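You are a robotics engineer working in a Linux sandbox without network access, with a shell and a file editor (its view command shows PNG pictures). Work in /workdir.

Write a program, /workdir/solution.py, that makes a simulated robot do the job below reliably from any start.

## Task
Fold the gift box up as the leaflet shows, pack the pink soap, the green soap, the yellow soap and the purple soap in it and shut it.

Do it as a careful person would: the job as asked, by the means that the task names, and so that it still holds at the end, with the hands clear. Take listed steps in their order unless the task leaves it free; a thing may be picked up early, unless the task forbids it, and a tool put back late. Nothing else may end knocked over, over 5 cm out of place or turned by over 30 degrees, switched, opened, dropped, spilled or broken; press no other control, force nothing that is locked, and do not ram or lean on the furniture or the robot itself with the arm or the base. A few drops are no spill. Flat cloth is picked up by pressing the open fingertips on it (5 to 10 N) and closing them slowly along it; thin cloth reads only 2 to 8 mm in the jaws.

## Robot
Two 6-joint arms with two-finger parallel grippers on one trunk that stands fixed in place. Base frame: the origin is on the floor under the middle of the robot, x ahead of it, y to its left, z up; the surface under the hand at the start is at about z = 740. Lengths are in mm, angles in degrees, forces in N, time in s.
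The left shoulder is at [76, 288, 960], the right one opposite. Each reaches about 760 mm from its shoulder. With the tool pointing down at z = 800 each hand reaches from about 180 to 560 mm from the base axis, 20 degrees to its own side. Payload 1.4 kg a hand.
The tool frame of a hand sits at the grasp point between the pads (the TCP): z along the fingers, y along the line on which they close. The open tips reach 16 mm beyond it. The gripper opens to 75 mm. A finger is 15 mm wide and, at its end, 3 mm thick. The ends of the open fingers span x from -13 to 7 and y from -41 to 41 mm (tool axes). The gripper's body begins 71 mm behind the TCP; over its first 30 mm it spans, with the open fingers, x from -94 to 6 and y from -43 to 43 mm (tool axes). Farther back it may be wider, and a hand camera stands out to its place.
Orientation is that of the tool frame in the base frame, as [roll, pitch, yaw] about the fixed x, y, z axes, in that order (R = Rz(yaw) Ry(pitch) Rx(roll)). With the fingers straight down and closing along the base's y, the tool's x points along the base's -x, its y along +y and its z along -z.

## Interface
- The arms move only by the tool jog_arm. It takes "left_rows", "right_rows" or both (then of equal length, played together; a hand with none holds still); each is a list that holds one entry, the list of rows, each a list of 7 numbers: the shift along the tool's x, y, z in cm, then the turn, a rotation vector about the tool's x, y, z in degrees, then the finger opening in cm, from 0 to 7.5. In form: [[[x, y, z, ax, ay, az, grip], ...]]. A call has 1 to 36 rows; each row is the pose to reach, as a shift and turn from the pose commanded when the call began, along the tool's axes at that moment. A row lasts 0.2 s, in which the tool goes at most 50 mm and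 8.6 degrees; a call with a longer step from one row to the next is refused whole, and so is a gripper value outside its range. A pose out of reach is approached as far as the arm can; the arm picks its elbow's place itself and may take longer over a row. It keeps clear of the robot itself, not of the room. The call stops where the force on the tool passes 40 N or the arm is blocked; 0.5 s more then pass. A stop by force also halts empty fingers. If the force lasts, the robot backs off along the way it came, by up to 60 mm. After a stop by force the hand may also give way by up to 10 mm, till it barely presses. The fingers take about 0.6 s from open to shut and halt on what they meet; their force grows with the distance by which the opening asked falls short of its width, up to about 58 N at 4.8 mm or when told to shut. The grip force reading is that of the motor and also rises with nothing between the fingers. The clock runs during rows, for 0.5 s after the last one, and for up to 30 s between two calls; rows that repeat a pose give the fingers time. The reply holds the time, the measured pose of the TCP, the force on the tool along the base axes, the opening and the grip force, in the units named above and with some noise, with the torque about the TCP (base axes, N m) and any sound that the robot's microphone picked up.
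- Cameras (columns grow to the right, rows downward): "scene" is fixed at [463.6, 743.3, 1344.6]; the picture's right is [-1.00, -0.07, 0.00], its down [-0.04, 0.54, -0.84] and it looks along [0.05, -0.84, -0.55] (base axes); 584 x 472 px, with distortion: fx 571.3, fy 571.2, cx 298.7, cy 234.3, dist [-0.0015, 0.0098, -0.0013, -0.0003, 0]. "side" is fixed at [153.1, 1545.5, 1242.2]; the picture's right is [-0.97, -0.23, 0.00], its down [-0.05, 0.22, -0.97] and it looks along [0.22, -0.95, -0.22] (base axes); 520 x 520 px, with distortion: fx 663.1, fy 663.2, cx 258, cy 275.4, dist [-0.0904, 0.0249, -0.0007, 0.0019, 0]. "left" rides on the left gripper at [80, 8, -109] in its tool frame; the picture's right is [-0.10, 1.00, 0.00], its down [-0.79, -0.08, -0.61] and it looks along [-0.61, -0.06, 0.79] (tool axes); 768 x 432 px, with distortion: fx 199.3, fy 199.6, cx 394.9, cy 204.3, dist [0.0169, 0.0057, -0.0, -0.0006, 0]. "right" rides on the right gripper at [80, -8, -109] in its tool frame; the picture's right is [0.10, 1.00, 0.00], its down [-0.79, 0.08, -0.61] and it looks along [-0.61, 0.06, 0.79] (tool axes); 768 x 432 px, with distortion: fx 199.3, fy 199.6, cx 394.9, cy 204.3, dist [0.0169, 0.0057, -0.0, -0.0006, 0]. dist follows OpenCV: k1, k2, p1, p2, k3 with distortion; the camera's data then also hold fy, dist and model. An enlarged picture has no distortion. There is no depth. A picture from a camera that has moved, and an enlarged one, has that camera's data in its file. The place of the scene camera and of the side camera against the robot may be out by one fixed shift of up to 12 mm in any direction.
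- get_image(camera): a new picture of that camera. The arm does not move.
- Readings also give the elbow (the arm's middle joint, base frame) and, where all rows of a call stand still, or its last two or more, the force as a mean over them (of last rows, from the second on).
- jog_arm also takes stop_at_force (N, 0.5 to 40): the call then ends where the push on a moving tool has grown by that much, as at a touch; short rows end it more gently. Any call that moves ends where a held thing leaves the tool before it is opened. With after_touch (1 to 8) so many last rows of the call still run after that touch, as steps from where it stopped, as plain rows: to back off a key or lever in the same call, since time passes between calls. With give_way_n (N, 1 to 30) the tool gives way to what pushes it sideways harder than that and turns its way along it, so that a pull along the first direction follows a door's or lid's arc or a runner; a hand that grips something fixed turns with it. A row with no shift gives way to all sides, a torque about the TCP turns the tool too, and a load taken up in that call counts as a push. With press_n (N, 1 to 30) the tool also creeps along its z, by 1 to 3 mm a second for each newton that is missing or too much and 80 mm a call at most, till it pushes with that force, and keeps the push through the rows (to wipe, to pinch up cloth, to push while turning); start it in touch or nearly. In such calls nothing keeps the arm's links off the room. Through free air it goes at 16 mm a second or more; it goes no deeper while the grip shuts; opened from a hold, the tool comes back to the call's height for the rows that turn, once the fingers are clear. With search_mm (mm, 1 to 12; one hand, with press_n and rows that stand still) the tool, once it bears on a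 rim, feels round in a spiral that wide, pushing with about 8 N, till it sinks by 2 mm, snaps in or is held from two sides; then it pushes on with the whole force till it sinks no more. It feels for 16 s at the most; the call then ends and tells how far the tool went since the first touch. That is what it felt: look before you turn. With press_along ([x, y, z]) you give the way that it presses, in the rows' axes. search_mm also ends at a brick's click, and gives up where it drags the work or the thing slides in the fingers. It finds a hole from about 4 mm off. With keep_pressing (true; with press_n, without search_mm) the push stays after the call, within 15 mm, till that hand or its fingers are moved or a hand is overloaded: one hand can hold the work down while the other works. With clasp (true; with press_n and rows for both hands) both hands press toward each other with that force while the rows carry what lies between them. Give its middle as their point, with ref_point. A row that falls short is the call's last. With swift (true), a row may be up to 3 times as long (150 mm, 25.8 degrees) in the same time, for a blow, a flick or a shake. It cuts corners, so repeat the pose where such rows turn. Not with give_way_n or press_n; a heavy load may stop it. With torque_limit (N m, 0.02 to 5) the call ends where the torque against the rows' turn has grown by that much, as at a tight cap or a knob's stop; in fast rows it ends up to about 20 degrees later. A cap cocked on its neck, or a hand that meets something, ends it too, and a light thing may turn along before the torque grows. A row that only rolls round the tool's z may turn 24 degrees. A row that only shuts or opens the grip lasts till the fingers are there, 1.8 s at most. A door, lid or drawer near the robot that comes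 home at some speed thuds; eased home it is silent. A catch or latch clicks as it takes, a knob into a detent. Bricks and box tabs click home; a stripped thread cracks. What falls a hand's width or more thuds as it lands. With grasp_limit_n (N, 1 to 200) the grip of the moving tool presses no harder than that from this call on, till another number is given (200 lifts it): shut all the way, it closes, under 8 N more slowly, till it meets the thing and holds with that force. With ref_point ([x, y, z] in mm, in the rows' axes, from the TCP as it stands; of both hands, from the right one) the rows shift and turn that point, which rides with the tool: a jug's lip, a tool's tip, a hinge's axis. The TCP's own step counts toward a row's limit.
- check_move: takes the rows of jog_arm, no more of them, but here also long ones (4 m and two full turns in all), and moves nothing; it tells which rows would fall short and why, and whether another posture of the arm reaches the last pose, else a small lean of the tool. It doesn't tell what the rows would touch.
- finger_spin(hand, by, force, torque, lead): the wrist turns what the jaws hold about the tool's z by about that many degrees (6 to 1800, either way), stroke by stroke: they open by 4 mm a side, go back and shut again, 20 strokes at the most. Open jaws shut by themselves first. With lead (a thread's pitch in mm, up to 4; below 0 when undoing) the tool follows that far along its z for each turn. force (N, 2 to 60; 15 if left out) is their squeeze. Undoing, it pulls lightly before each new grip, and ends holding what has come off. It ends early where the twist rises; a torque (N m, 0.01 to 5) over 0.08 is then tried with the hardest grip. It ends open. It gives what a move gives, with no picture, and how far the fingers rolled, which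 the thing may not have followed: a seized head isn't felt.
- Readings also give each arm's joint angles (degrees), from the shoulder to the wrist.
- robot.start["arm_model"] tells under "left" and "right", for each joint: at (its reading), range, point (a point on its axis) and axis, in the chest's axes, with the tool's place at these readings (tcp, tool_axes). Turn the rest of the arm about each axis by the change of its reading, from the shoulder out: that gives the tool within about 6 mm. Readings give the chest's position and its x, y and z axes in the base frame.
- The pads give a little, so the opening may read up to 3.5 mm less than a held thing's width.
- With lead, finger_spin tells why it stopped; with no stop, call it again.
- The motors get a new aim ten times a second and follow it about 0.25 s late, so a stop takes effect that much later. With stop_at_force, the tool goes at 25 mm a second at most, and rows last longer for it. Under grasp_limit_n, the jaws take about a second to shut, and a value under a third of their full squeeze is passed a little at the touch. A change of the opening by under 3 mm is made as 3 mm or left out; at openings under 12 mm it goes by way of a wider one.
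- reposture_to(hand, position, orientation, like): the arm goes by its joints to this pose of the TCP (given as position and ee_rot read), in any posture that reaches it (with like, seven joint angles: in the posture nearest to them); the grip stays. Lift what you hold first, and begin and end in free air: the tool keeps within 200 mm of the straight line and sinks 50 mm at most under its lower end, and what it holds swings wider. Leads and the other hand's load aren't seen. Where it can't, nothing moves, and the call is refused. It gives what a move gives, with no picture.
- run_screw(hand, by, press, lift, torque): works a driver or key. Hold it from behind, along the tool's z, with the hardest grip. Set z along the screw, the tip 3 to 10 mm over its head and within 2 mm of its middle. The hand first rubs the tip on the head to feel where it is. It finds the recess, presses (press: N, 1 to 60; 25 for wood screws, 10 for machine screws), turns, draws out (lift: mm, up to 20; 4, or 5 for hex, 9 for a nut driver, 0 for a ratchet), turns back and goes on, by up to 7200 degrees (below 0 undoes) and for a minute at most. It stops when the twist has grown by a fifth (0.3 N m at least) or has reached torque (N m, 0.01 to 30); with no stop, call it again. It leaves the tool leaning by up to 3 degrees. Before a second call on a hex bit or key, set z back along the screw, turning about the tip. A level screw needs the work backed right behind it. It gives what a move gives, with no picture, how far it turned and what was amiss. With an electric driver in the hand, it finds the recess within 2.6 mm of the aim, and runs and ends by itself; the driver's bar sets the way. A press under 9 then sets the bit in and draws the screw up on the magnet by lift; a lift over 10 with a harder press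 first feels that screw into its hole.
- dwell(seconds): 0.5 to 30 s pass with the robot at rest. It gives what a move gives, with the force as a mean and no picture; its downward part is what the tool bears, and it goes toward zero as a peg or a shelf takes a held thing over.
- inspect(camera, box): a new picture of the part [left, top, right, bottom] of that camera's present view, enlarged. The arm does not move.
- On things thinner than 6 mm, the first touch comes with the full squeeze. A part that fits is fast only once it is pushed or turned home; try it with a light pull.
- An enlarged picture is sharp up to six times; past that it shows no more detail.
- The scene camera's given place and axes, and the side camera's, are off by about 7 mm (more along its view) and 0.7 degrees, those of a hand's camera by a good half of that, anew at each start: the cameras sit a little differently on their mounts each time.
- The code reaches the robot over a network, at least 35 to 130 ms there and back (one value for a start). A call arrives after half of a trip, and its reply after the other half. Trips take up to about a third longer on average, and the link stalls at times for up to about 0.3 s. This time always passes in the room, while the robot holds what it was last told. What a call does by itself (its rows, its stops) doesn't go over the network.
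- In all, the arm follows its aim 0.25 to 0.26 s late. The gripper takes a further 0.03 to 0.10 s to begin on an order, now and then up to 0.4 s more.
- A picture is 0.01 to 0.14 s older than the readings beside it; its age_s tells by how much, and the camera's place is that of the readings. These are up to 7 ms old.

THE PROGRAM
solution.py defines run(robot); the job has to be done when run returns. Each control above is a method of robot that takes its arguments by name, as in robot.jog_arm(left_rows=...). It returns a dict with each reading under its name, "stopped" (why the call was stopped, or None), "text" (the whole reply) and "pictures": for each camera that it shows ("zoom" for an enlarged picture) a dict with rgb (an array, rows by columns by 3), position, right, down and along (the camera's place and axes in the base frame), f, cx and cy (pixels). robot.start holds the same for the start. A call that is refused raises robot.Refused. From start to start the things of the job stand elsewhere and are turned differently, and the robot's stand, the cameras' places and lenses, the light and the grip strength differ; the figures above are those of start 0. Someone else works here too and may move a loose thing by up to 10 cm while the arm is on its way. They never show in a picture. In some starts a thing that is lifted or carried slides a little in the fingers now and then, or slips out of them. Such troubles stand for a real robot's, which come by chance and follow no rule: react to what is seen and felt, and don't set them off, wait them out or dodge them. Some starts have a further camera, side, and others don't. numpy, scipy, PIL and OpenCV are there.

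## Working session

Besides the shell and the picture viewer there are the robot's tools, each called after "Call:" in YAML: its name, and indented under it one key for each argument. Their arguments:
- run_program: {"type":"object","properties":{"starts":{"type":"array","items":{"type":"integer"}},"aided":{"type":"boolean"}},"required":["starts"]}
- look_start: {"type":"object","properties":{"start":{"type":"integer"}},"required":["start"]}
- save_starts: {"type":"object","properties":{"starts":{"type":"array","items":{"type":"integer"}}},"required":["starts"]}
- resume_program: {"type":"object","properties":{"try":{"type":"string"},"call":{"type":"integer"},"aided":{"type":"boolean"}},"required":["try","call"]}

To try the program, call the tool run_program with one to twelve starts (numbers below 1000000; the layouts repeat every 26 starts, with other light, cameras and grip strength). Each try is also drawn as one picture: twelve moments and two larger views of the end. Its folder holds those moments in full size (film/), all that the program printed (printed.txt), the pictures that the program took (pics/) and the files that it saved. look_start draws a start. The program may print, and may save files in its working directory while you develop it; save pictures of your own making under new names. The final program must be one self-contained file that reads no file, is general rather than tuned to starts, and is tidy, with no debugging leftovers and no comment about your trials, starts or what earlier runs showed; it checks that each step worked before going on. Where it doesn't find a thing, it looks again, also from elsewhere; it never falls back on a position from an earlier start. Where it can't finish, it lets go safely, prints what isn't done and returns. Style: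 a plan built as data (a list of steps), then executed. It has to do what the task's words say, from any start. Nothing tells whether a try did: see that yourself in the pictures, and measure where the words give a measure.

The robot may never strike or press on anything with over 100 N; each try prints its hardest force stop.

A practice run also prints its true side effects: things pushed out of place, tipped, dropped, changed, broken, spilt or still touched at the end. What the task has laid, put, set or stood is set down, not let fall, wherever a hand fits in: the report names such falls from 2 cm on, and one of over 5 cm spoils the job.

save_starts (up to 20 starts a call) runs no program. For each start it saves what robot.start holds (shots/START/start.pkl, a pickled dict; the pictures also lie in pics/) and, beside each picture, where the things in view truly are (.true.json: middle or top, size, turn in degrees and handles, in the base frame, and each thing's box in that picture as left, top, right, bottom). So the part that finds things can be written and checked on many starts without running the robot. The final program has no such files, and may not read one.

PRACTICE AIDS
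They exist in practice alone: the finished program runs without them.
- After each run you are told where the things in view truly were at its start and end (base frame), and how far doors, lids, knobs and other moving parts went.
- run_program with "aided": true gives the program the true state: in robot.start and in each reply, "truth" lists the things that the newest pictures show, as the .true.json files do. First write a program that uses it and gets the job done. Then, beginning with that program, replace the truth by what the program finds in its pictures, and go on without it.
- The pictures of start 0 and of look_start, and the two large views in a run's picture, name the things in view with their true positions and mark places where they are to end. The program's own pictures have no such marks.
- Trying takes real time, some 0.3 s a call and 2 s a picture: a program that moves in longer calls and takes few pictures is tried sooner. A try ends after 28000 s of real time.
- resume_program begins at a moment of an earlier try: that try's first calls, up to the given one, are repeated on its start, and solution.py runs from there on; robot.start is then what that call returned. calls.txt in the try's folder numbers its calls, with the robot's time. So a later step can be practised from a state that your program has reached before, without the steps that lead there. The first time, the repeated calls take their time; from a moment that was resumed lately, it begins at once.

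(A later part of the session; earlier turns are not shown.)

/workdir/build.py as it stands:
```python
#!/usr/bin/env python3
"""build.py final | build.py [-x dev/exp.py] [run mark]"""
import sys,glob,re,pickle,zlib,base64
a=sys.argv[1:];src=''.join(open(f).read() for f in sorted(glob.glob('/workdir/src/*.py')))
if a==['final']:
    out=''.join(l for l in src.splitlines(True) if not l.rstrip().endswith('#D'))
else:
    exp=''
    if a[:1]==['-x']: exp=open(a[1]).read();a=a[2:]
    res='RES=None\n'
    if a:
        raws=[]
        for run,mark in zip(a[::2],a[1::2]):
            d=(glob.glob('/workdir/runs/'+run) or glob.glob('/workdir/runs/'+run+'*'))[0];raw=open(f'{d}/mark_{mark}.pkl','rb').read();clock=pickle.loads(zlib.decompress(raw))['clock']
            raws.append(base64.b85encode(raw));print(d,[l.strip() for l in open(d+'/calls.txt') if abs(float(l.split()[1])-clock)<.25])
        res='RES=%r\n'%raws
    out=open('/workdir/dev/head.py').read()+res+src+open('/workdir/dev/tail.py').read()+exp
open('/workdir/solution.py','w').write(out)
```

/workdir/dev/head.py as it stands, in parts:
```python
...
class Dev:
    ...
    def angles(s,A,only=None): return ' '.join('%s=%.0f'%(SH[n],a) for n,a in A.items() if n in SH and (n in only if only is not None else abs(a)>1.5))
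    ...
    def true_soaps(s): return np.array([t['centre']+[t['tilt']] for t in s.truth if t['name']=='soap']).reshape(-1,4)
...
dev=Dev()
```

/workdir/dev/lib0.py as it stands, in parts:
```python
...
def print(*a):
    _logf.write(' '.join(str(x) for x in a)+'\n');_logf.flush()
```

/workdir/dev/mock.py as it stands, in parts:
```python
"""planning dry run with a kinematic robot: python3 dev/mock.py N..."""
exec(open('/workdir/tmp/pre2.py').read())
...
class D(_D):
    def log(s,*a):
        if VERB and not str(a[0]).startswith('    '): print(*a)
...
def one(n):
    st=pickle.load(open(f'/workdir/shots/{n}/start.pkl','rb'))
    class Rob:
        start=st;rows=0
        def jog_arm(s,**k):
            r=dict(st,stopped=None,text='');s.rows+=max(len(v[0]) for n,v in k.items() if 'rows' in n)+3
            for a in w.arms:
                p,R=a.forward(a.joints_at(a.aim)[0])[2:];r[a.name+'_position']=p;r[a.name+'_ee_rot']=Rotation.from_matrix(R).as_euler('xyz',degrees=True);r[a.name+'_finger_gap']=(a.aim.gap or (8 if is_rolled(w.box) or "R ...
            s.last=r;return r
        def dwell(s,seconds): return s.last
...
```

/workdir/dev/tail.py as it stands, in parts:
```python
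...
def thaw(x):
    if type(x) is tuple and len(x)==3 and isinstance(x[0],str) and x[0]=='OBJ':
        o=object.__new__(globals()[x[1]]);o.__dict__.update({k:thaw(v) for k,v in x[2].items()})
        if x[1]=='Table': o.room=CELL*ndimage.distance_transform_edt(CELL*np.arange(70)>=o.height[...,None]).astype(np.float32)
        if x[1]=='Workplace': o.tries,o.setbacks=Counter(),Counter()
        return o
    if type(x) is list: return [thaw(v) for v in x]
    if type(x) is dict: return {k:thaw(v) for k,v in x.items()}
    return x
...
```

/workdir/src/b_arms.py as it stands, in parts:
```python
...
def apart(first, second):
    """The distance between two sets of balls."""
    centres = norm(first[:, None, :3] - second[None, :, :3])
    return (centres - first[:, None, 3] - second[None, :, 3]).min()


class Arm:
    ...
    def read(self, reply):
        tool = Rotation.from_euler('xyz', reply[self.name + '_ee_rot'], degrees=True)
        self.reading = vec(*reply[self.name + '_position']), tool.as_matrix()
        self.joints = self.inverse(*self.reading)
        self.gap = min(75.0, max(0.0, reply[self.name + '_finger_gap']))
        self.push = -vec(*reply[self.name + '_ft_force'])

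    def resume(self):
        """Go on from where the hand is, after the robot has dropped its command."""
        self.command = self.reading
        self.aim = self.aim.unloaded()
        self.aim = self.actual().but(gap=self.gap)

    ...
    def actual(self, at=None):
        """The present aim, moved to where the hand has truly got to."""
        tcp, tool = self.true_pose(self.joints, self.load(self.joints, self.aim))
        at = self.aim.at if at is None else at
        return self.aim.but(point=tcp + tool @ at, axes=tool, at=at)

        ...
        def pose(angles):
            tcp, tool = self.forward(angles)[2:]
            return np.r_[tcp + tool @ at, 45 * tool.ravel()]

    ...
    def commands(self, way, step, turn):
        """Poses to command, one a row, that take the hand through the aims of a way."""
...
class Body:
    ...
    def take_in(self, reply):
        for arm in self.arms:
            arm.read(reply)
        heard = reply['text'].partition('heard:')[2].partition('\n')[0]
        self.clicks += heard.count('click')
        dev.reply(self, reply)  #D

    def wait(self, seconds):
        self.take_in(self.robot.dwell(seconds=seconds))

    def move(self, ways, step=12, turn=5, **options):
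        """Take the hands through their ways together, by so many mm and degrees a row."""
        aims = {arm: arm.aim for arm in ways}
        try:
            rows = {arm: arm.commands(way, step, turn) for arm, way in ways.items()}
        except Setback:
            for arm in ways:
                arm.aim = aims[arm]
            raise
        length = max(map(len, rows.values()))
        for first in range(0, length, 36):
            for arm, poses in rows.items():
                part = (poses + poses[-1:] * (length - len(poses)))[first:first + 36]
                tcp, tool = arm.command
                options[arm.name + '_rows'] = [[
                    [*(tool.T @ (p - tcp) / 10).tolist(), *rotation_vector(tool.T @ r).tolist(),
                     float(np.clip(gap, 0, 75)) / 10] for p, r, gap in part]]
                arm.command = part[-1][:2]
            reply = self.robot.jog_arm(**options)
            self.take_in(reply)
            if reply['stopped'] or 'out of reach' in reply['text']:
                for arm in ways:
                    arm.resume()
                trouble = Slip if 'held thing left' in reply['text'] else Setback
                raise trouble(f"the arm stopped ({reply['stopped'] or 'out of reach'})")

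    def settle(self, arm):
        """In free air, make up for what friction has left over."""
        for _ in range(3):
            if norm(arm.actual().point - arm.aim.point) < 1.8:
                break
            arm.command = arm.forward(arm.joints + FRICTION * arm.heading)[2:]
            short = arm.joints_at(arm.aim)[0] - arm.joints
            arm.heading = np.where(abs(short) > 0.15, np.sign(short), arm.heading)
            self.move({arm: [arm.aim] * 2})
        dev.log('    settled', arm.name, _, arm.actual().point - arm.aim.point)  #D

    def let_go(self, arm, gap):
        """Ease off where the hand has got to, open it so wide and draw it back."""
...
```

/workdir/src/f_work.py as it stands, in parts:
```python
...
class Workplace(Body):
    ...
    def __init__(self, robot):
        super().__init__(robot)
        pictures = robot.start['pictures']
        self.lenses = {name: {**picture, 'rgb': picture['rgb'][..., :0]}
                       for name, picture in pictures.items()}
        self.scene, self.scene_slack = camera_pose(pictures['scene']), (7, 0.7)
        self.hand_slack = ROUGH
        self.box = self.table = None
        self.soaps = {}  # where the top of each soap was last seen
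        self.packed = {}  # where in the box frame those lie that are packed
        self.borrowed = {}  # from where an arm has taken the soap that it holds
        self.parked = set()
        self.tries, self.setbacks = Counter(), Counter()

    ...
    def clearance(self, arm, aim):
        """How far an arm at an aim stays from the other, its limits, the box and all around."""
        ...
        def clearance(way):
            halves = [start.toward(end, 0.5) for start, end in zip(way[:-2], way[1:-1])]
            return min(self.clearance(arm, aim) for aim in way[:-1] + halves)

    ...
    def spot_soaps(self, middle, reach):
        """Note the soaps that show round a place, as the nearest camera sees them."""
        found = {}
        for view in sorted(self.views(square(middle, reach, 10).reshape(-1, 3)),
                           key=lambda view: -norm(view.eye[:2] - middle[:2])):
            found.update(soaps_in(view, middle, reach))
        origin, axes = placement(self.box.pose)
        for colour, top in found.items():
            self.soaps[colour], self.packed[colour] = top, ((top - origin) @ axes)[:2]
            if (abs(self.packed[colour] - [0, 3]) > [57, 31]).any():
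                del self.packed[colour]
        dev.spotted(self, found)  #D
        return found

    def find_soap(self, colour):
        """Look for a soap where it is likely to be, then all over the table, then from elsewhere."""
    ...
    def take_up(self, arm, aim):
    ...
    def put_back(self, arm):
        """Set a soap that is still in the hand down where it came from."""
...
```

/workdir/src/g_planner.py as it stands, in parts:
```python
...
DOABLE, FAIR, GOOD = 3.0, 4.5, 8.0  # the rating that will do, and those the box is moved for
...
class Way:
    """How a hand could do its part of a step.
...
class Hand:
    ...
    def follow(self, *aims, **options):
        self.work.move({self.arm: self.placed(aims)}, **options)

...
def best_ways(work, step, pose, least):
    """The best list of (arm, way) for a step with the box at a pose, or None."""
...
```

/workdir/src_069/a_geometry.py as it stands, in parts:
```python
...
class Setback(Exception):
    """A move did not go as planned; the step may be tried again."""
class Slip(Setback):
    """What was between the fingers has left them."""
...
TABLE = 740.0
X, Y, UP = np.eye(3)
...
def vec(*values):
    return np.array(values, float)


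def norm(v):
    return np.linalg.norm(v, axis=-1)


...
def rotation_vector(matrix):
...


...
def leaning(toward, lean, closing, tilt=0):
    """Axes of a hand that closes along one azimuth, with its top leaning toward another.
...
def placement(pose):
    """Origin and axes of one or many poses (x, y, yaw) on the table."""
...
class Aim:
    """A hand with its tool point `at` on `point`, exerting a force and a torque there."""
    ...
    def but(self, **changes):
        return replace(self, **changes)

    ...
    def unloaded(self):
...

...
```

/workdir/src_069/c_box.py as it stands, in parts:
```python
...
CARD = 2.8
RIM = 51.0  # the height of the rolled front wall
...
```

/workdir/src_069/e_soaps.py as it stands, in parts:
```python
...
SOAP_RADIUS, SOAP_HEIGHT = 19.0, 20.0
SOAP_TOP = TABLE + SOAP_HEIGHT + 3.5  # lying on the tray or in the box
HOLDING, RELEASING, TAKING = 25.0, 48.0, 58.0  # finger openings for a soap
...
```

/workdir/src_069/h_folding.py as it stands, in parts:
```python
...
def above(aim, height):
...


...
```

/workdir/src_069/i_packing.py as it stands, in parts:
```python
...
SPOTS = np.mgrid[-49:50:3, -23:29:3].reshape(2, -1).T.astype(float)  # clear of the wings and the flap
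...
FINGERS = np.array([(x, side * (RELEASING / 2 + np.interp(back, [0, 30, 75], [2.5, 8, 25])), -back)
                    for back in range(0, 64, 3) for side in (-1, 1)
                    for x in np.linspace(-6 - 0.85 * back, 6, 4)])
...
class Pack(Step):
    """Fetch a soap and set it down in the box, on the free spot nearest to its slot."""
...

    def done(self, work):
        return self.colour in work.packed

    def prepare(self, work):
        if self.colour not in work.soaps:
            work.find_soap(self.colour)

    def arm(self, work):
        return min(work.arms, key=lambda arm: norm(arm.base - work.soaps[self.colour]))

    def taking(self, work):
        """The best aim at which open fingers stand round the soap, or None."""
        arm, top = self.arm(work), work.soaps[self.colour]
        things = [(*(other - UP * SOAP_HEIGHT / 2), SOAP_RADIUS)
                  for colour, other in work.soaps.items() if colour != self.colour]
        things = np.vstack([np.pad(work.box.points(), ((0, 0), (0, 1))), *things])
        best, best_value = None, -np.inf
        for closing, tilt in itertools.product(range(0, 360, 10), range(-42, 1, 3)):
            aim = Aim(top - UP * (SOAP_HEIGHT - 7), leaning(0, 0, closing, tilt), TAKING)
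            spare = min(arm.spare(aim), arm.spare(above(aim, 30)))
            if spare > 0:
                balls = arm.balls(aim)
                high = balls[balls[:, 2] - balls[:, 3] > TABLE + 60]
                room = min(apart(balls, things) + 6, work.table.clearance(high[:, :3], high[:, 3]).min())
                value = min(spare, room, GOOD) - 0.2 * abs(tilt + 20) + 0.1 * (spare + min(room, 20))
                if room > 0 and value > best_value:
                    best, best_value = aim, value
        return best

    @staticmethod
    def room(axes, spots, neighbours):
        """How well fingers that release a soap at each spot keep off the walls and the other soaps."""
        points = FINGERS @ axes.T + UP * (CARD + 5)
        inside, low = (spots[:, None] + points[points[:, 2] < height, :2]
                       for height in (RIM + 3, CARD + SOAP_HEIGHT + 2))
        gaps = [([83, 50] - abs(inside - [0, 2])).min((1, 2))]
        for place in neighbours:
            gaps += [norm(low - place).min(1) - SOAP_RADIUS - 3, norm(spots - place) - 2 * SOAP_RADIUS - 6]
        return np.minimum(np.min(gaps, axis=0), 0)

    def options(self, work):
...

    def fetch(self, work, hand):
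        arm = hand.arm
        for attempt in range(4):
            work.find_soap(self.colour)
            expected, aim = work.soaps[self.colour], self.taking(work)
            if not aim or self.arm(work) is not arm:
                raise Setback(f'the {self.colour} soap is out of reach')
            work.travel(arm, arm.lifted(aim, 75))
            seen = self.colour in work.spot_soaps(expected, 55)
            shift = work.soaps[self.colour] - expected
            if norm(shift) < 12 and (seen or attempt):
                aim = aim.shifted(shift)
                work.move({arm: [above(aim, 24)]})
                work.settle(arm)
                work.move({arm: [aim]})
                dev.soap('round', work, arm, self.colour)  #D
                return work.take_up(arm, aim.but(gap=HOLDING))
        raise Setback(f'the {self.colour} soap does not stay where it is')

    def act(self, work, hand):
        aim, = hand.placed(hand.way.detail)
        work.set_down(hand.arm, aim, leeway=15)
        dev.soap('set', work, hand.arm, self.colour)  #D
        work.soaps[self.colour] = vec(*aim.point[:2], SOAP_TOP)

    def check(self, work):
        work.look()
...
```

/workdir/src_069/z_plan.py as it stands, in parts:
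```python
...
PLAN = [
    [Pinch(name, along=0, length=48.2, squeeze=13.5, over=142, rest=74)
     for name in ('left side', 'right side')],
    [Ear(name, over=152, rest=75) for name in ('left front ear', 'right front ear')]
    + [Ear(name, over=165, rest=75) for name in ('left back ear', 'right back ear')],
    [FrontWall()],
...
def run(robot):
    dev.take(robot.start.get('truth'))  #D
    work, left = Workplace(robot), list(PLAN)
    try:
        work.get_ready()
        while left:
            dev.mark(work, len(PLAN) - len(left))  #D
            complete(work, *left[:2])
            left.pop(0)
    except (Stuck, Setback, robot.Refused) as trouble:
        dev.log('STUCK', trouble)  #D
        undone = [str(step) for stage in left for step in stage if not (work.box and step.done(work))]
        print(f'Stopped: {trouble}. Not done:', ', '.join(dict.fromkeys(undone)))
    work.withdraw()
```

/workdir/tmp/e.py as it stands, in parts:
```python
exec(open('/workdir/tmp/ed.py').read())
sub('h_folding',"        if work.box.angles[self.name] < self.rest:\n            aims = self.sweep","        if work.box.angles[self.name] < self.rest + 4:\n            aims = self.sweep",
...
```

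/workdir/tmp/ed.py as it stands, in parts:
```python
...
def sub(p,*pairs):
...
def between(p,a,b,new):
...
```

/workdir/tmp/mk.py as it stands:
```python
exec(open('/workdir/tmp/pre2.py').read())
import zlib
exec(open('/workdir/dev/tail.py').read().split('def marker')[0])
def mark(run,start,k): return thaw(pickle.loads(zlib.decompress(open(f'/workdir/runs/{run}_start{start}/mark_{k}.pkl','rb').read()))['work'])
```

```bash
cd /workdir && cat > tmp/e1.py <<'E'
exec(open('/workdir/tmp/ed.py').read())
sub('f_work',"""        self.packed = {}  # where in the box frame those lie that are packed
""","""        self.packed = {}  # where in the box frame those lie that are within its walls
        self.laid = set()  # the soaps that have been set down by hand since they were last taken up
""","""            if (abs(self.packed[colour] - [0, 3]) > [57, 31]).any():
""","""            if (abs(self.packed[colour] - [0, 2]) > [83, 54]).any():
""","""        for arm in self.arms:
            with suppress(Setback):
                self.put_back(arm)
""","""        for arm in self.arms:
            with suppress(Setback):
                self.put_back(arm)
""")
between('i_packing','    def done(self, work):','    def fetch(self','''    def done(self, work):
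        """A soap that has fallen in, or lies near a wall, is laid anew if fingers fit round it."""
        if self.colour not in work.packed:
            return False
        well_in = (abs(work.packed[self.colour] - [0, 3]) < [57, 31]).all()
        return well_in and self.colour in work.laid or work.setbacks[self] > 3 or not self.taking(work)

    def prepare(self, work):
        if self.colour not in work.soaps:
            work.find_soap(self.colour)

    def arm(self, work):
        return min(work.arms, key=lambda arm: norm(arm.base - work.soaps[self.colour]))

    def others(self, places):
        return [place for colour, place in places.items() if colour != self.colour]

    def room(self, work, axes, spots):
        """How well fingers round a soap at each spot in the box keep off the walls and the other soaps."""
        points = FINGERS @ axes.T + UP * (CARD + 5)
        inside, low = (spots[:, None] + points[points[:, 2] < height, :2]
                       for height in (RIM + 3, CARD + SOAP_HEIGHT + 2))
        gaps = [([83, 50] - abs(inside - [0, 2])).min((1, 2))]
        gaps += [norm(low - place).min(1) - SOAP_RADIUS - 3 for place in self.others(work.packed)]
        return np.min(gaps, axis=0)

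    def taking(self, work):
        """The best aim at which open fingers stand round the soap, or None."""
        arm, top, spot = self.arm(work), work.soaps[self.colour], work.packed.get(self.colour)
        things = [(*(other - UP * SOAP_HEIGHT / 2), SOAP_RADIUS) for other in self.others(work.soaps)]
        things = np.vstack([np.pad(work.box.points(), ((0, 0), (0, 1))), *things])
        best, best_value = None, -np.inf
        for closing, tilt in itertools.product(range(0, 360, 10), range(-42, 1, 3)):
            aim = Aim(top - UP * (SOAP_HEIGHT - 7), leaning(0, 0, closing, tilt),
                      TAKING if spot is None else RELEASING + 4)
            spare = min(arm.spare(aim), arm.spare(above(aim, 30)))
            if spare > 0:
                balls = arm.balls(aim)
                high = balls[balls[:, 2] - balls[:, 3] > TABLE + 60]
                if spot is None:
                    room = apart(balls, things) + 6
                else:
                    room = self.room(work, placement(work.box.pose)[1].T @ aim.axes, spot[None])[0] + 4
                    room = min(room, apart(high, things))
                room = min(room, work.table.clearance(high[:, :3], high[:, 3]).min())
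                value = min(spare, room, GOOD) - 0.2 * abs(tilt + 20) + 0.1 * (spare + min(room, 20))
                if room > 0 and value > best_value:
                    best, best_value = aim, value
        return best

    def options(self, work):
        taking = self.taking(work)
        if not taking:
            return []
        held = np.degrees(np.arccos(-taking.axes[2, 2]))
        turns = [(leaning(0, 0, closing, -tilt), abs(tilt - held)) for closing in range(0, 360, 15)
                 for tilt in (28, 20, 12, 4) if abs(tilt - held) < 24]
        rooms = np.minimum([self.room(work, axes, SPOTS) for axes, _ in turns], 0)
        for place in self.others(work.packed):
            rooms = np.minimum(rooms, norm(SPOTS - place) - 2 * SOAP_RADIUS - 6)
        best = (np.sort(rooms, axis=0)[-6:].mean(0) - 0.1 * norm(SPOTS - self.slot)).argmax()
        ways = []
        for (axes, askew), room in zip(turns, rooms[:, best]):
            aim = Aim(vec(*SPOTS[best], CARD + 5), axes, HOLDING)
            if room > -5:
                ways.append(Way(0.15 * askew - 2 * room, [above(aim, 62), aim.but(gap=RELEASING)],
                                (aim,), self.arm(work)))
        return [(ways,)]

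''')
sub('i_packing',"""                return work.take_up(""","""                work.laid.discard(self.colour)
                return work.take_up(""","""        work.soaps[self.colour] = vec(*aim.point[:2], SOAP_TOP)
""","""        work.soaps[self.colour] = vec(*aim.point[:2], SOAP_TOP)
        work.laid.add(self.colour)
""")
between('b_arms','    def move(self, ways','    def settle(','''    def move(self, ways, step=12, turn=5, **options):
        """Take the hands through their ways together, by so many mm and degrees a row."""
        aims = {arm: arm.aim for arm in ways}
        try:
            rows = {arm: arm.commands(way, step, turn) for arm, way in ways.items()}
        except Setback:
            for arm in ways:
                arm.aim = aims[arm]
            raise
        length = max(map(len, rows.values()))
        for first in range(0, length, 36):
            self.play({arm: (poses + poses[-1:] * (length - len(poses)))[first:first + 36]
                       for arm, poses in rows.items()}, options)

    def play(self, poses, options):
        """Have the robot go through some rows of poses."""
        def row(arm, point, axes, gap):
            tcp, tool = arm.command
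            return [*(tool.T @ (point - tcp) / 10).tolist(), *rotation_vector(tool.T @ axes).tolist(),
                    float(np.clip(gap, 0, 75)) / 10]

        rows = {arm.name + '_rows': [[row(arm, *pose) for pose in poses[arm]]] for arm in poses}
        try:
            reply = self.robot.jog_arm(**rows, **options)
        except self.robot.Refused as refusal:
            for arm in poses:
                arm.aim = arm.actual().unloaded().but(gap=arm.gap)
            raise Setback(f'a move was refused ({refusal})') from refusal
        for arm in poses:
            arm.command = poses[arm][-1][:2]
        self.take_in(reply)
        if reply['stopped'] or 'out of reach' in reply['text']:
            for arm in poses:
                arm.resume()
            trouble = Slip if 'held thing left' in reply['text'] else Setback
            raise trouble(f"the arm stopped ({reply['stopped'] or 'out of reach'})")

''')
sub('z_plan',"except (Stuck, Setback, robot.Refused) as trouble:\n        dev.log('STUCK', trouble)  #D","except Exception as trouble:\n        import traceback; dev.log('STUCK', trouble, traceback.format_exc())  #D")
sub('dev/mock.py',"class Rob:\n","class Rob:\n        Refused=KeyError\n")
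sub('dev/tail.py',"o.tries,o.setbacks=Counter(),Counter()","o.tries,o.setbacks=Counter(),Counter();o.__dict__.setdefault('laid',set())")
E
python3 tmp/e1.py
cat > tmp/inb.py <<'E'
exec(open('/workdir/tmp/mk.py').read())
exec(open('/workdir/src/z_plan.py').read())
w=mark('069',46,8);o,R=placement(w.box.pose);print(w.box.pose,w.box.angles['back wall'])
S=PLAN[8]
for n in (0,2):
  for s in S[:n]: w.packed[s.colour]=vec(*s.slot);w.soaps[s.colour]=o+R@vec(*s.slot,SOAP_TOP-TABLE)
  s=S[n];t=time.time()
  for y in (38,25,10,-5,-20,-33):
    row=''
    for x in range(-64,65,16):
        w.packed[s.colour]=vec(x,y);w.soaps[s.colour]=o+R@vec(x,y,SOAP_TOP-TABLE)
        if any(norm(vec(x,y)-p)<38 for p in s.others(w.packed)): row+='   . ';continue
        a=s.taking(w)
        row+='   - ' if not a else ' %3.0f%s'%(s.room(w,R.T@a.axes,vec(x,y)[None])[0],'+' if best_ways(w,s,w.box.pose,3) else '!')
    print(row)
  print(time.time()-t)
E
python3 tmp/inb.py
```

```text
[448.3  21.3  23. ] 44.936734697290724
   -   -3+   4+   4+   4+   4+   4+  -3+   - 
   -   -0+  12+  10+  14+  14+  10+   0+  -3+
   4+   5+   5+   5+   5+   5+   5+   5+   5+
   4+   4+   8+   6+  10+  10+  10+   6+   4+
   -   -2+   5+   4+   6+   6+   6+   4+  -1+
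   -   -3+   5+   5+   5+   5+   5+   2+   - 
52.4917209148407
   -    .    .    .    .    .   -2+  -3+   - 
   -    .    .    .    .    .   -3+   0+  -3+
   .    .    .    .    .    .    5+   5+   5+
   .    .    .    .    .    5+   7+   6+   4+
   .    .    .    .   -4+   5+   6+   4+  -1+
   .    .    .    .    -    5+   5+   2+   - 
22.576093435287476
```

```bash
cd /workdir && cat > dev/x4.py <<'E'


_act=Pack.act;_dropped=set()
def act(self,work,hand):
    rng=np.random.default_rng(int(work.box.pose[0]*10)+len(self.colour))
    if self.colour in _dropped or self.colour=='green' : return _act(self,work,hand)
    _dropped.add(self.colour)
    aim=hand.way.aims[0];aim=aim.but(point=vec(rng.uniform(-62,62),rng.uniform(-36,36),aim.point[2]+rng.uniform(0,10)))
    with suppress(Setback): hand.follow(aim)
    with suppress(Setback): hand.follow(aim.but(gap=50),grasp_limit_n=200,step=60)
    work.wait(1)
    with suppress(Setback): hand.follow(aim.but(gap=25))
    o,R=placement(dev.P);dev.log('DROP',self.colour,aim.point,[np.r_[(t[:3]-o)@R,t[3]].round() for t in dev.true_soaps() if norm(t[:2]-o[:2])<150])
    raise Slip('dropped on purpose')
Pack.act=act
E
./build.py -x dev/x4.py && ./mockall 9 13
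```

```text
9:4 13:9 
```

```bash
cd /workdir && ls && cat dev/x4.py && wc -l solution.py src/*
```

```text
__pycache__
build.py
dev
lastz.sh
lg
mk.sh
mockall
pics
runs
shots
solution.py
src
src_061
src_065
src_066
src_067
src_069
start0
tmp
tools_m.py


_act=Pack.act;_dropped=set()
def act(self,work,hand):
    rng=np.random.default_rng(int(work.box.pose[0]*10)+len(self.colour))
    if self.colour in _dropped or self.colour=='green' : return _act(self,work,hand)
    _dropped.add(self.colour)
    aim=hand.way.aims[0];aim=aim.but(point=vec(rng.uniform(-62,62),rng.uniform(-36,36),aim.point[2]+rng.uniform(0,10)))
    with suppress(Setback): hand.follow(aim)
    with suppress(Setback): hand.follow(aim.but(gap=50),grasp_limit_n=200,step=60)
    work.wait(1)
    with suppress(Setback): hand.follow(aim.but(gap=25))
    o,R=placement(dev.P);dev.log('DROP',self.colour,aim.point,[np.r_[(t[:3]-o)@R,t[3]].round() for t in dev.true_soaps() if norm(t[:2]-o[:2])<150])
    raise Slip('dropped on purpose')
Pack.act=act
  2585 solution.py
   141 src/a_geometry.py
   342 src/b_arms.py
   148 src/c_box.py
   306 src/d_vision.py
    44 src/e_soaps.py
    55 src/e_table.py
   328 src/f_work.py
   202 src/g_planner.py
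   695 src/h_folding.py
   121 src/i_packing.py
   104 src/z_plan.py
  5071 total
```

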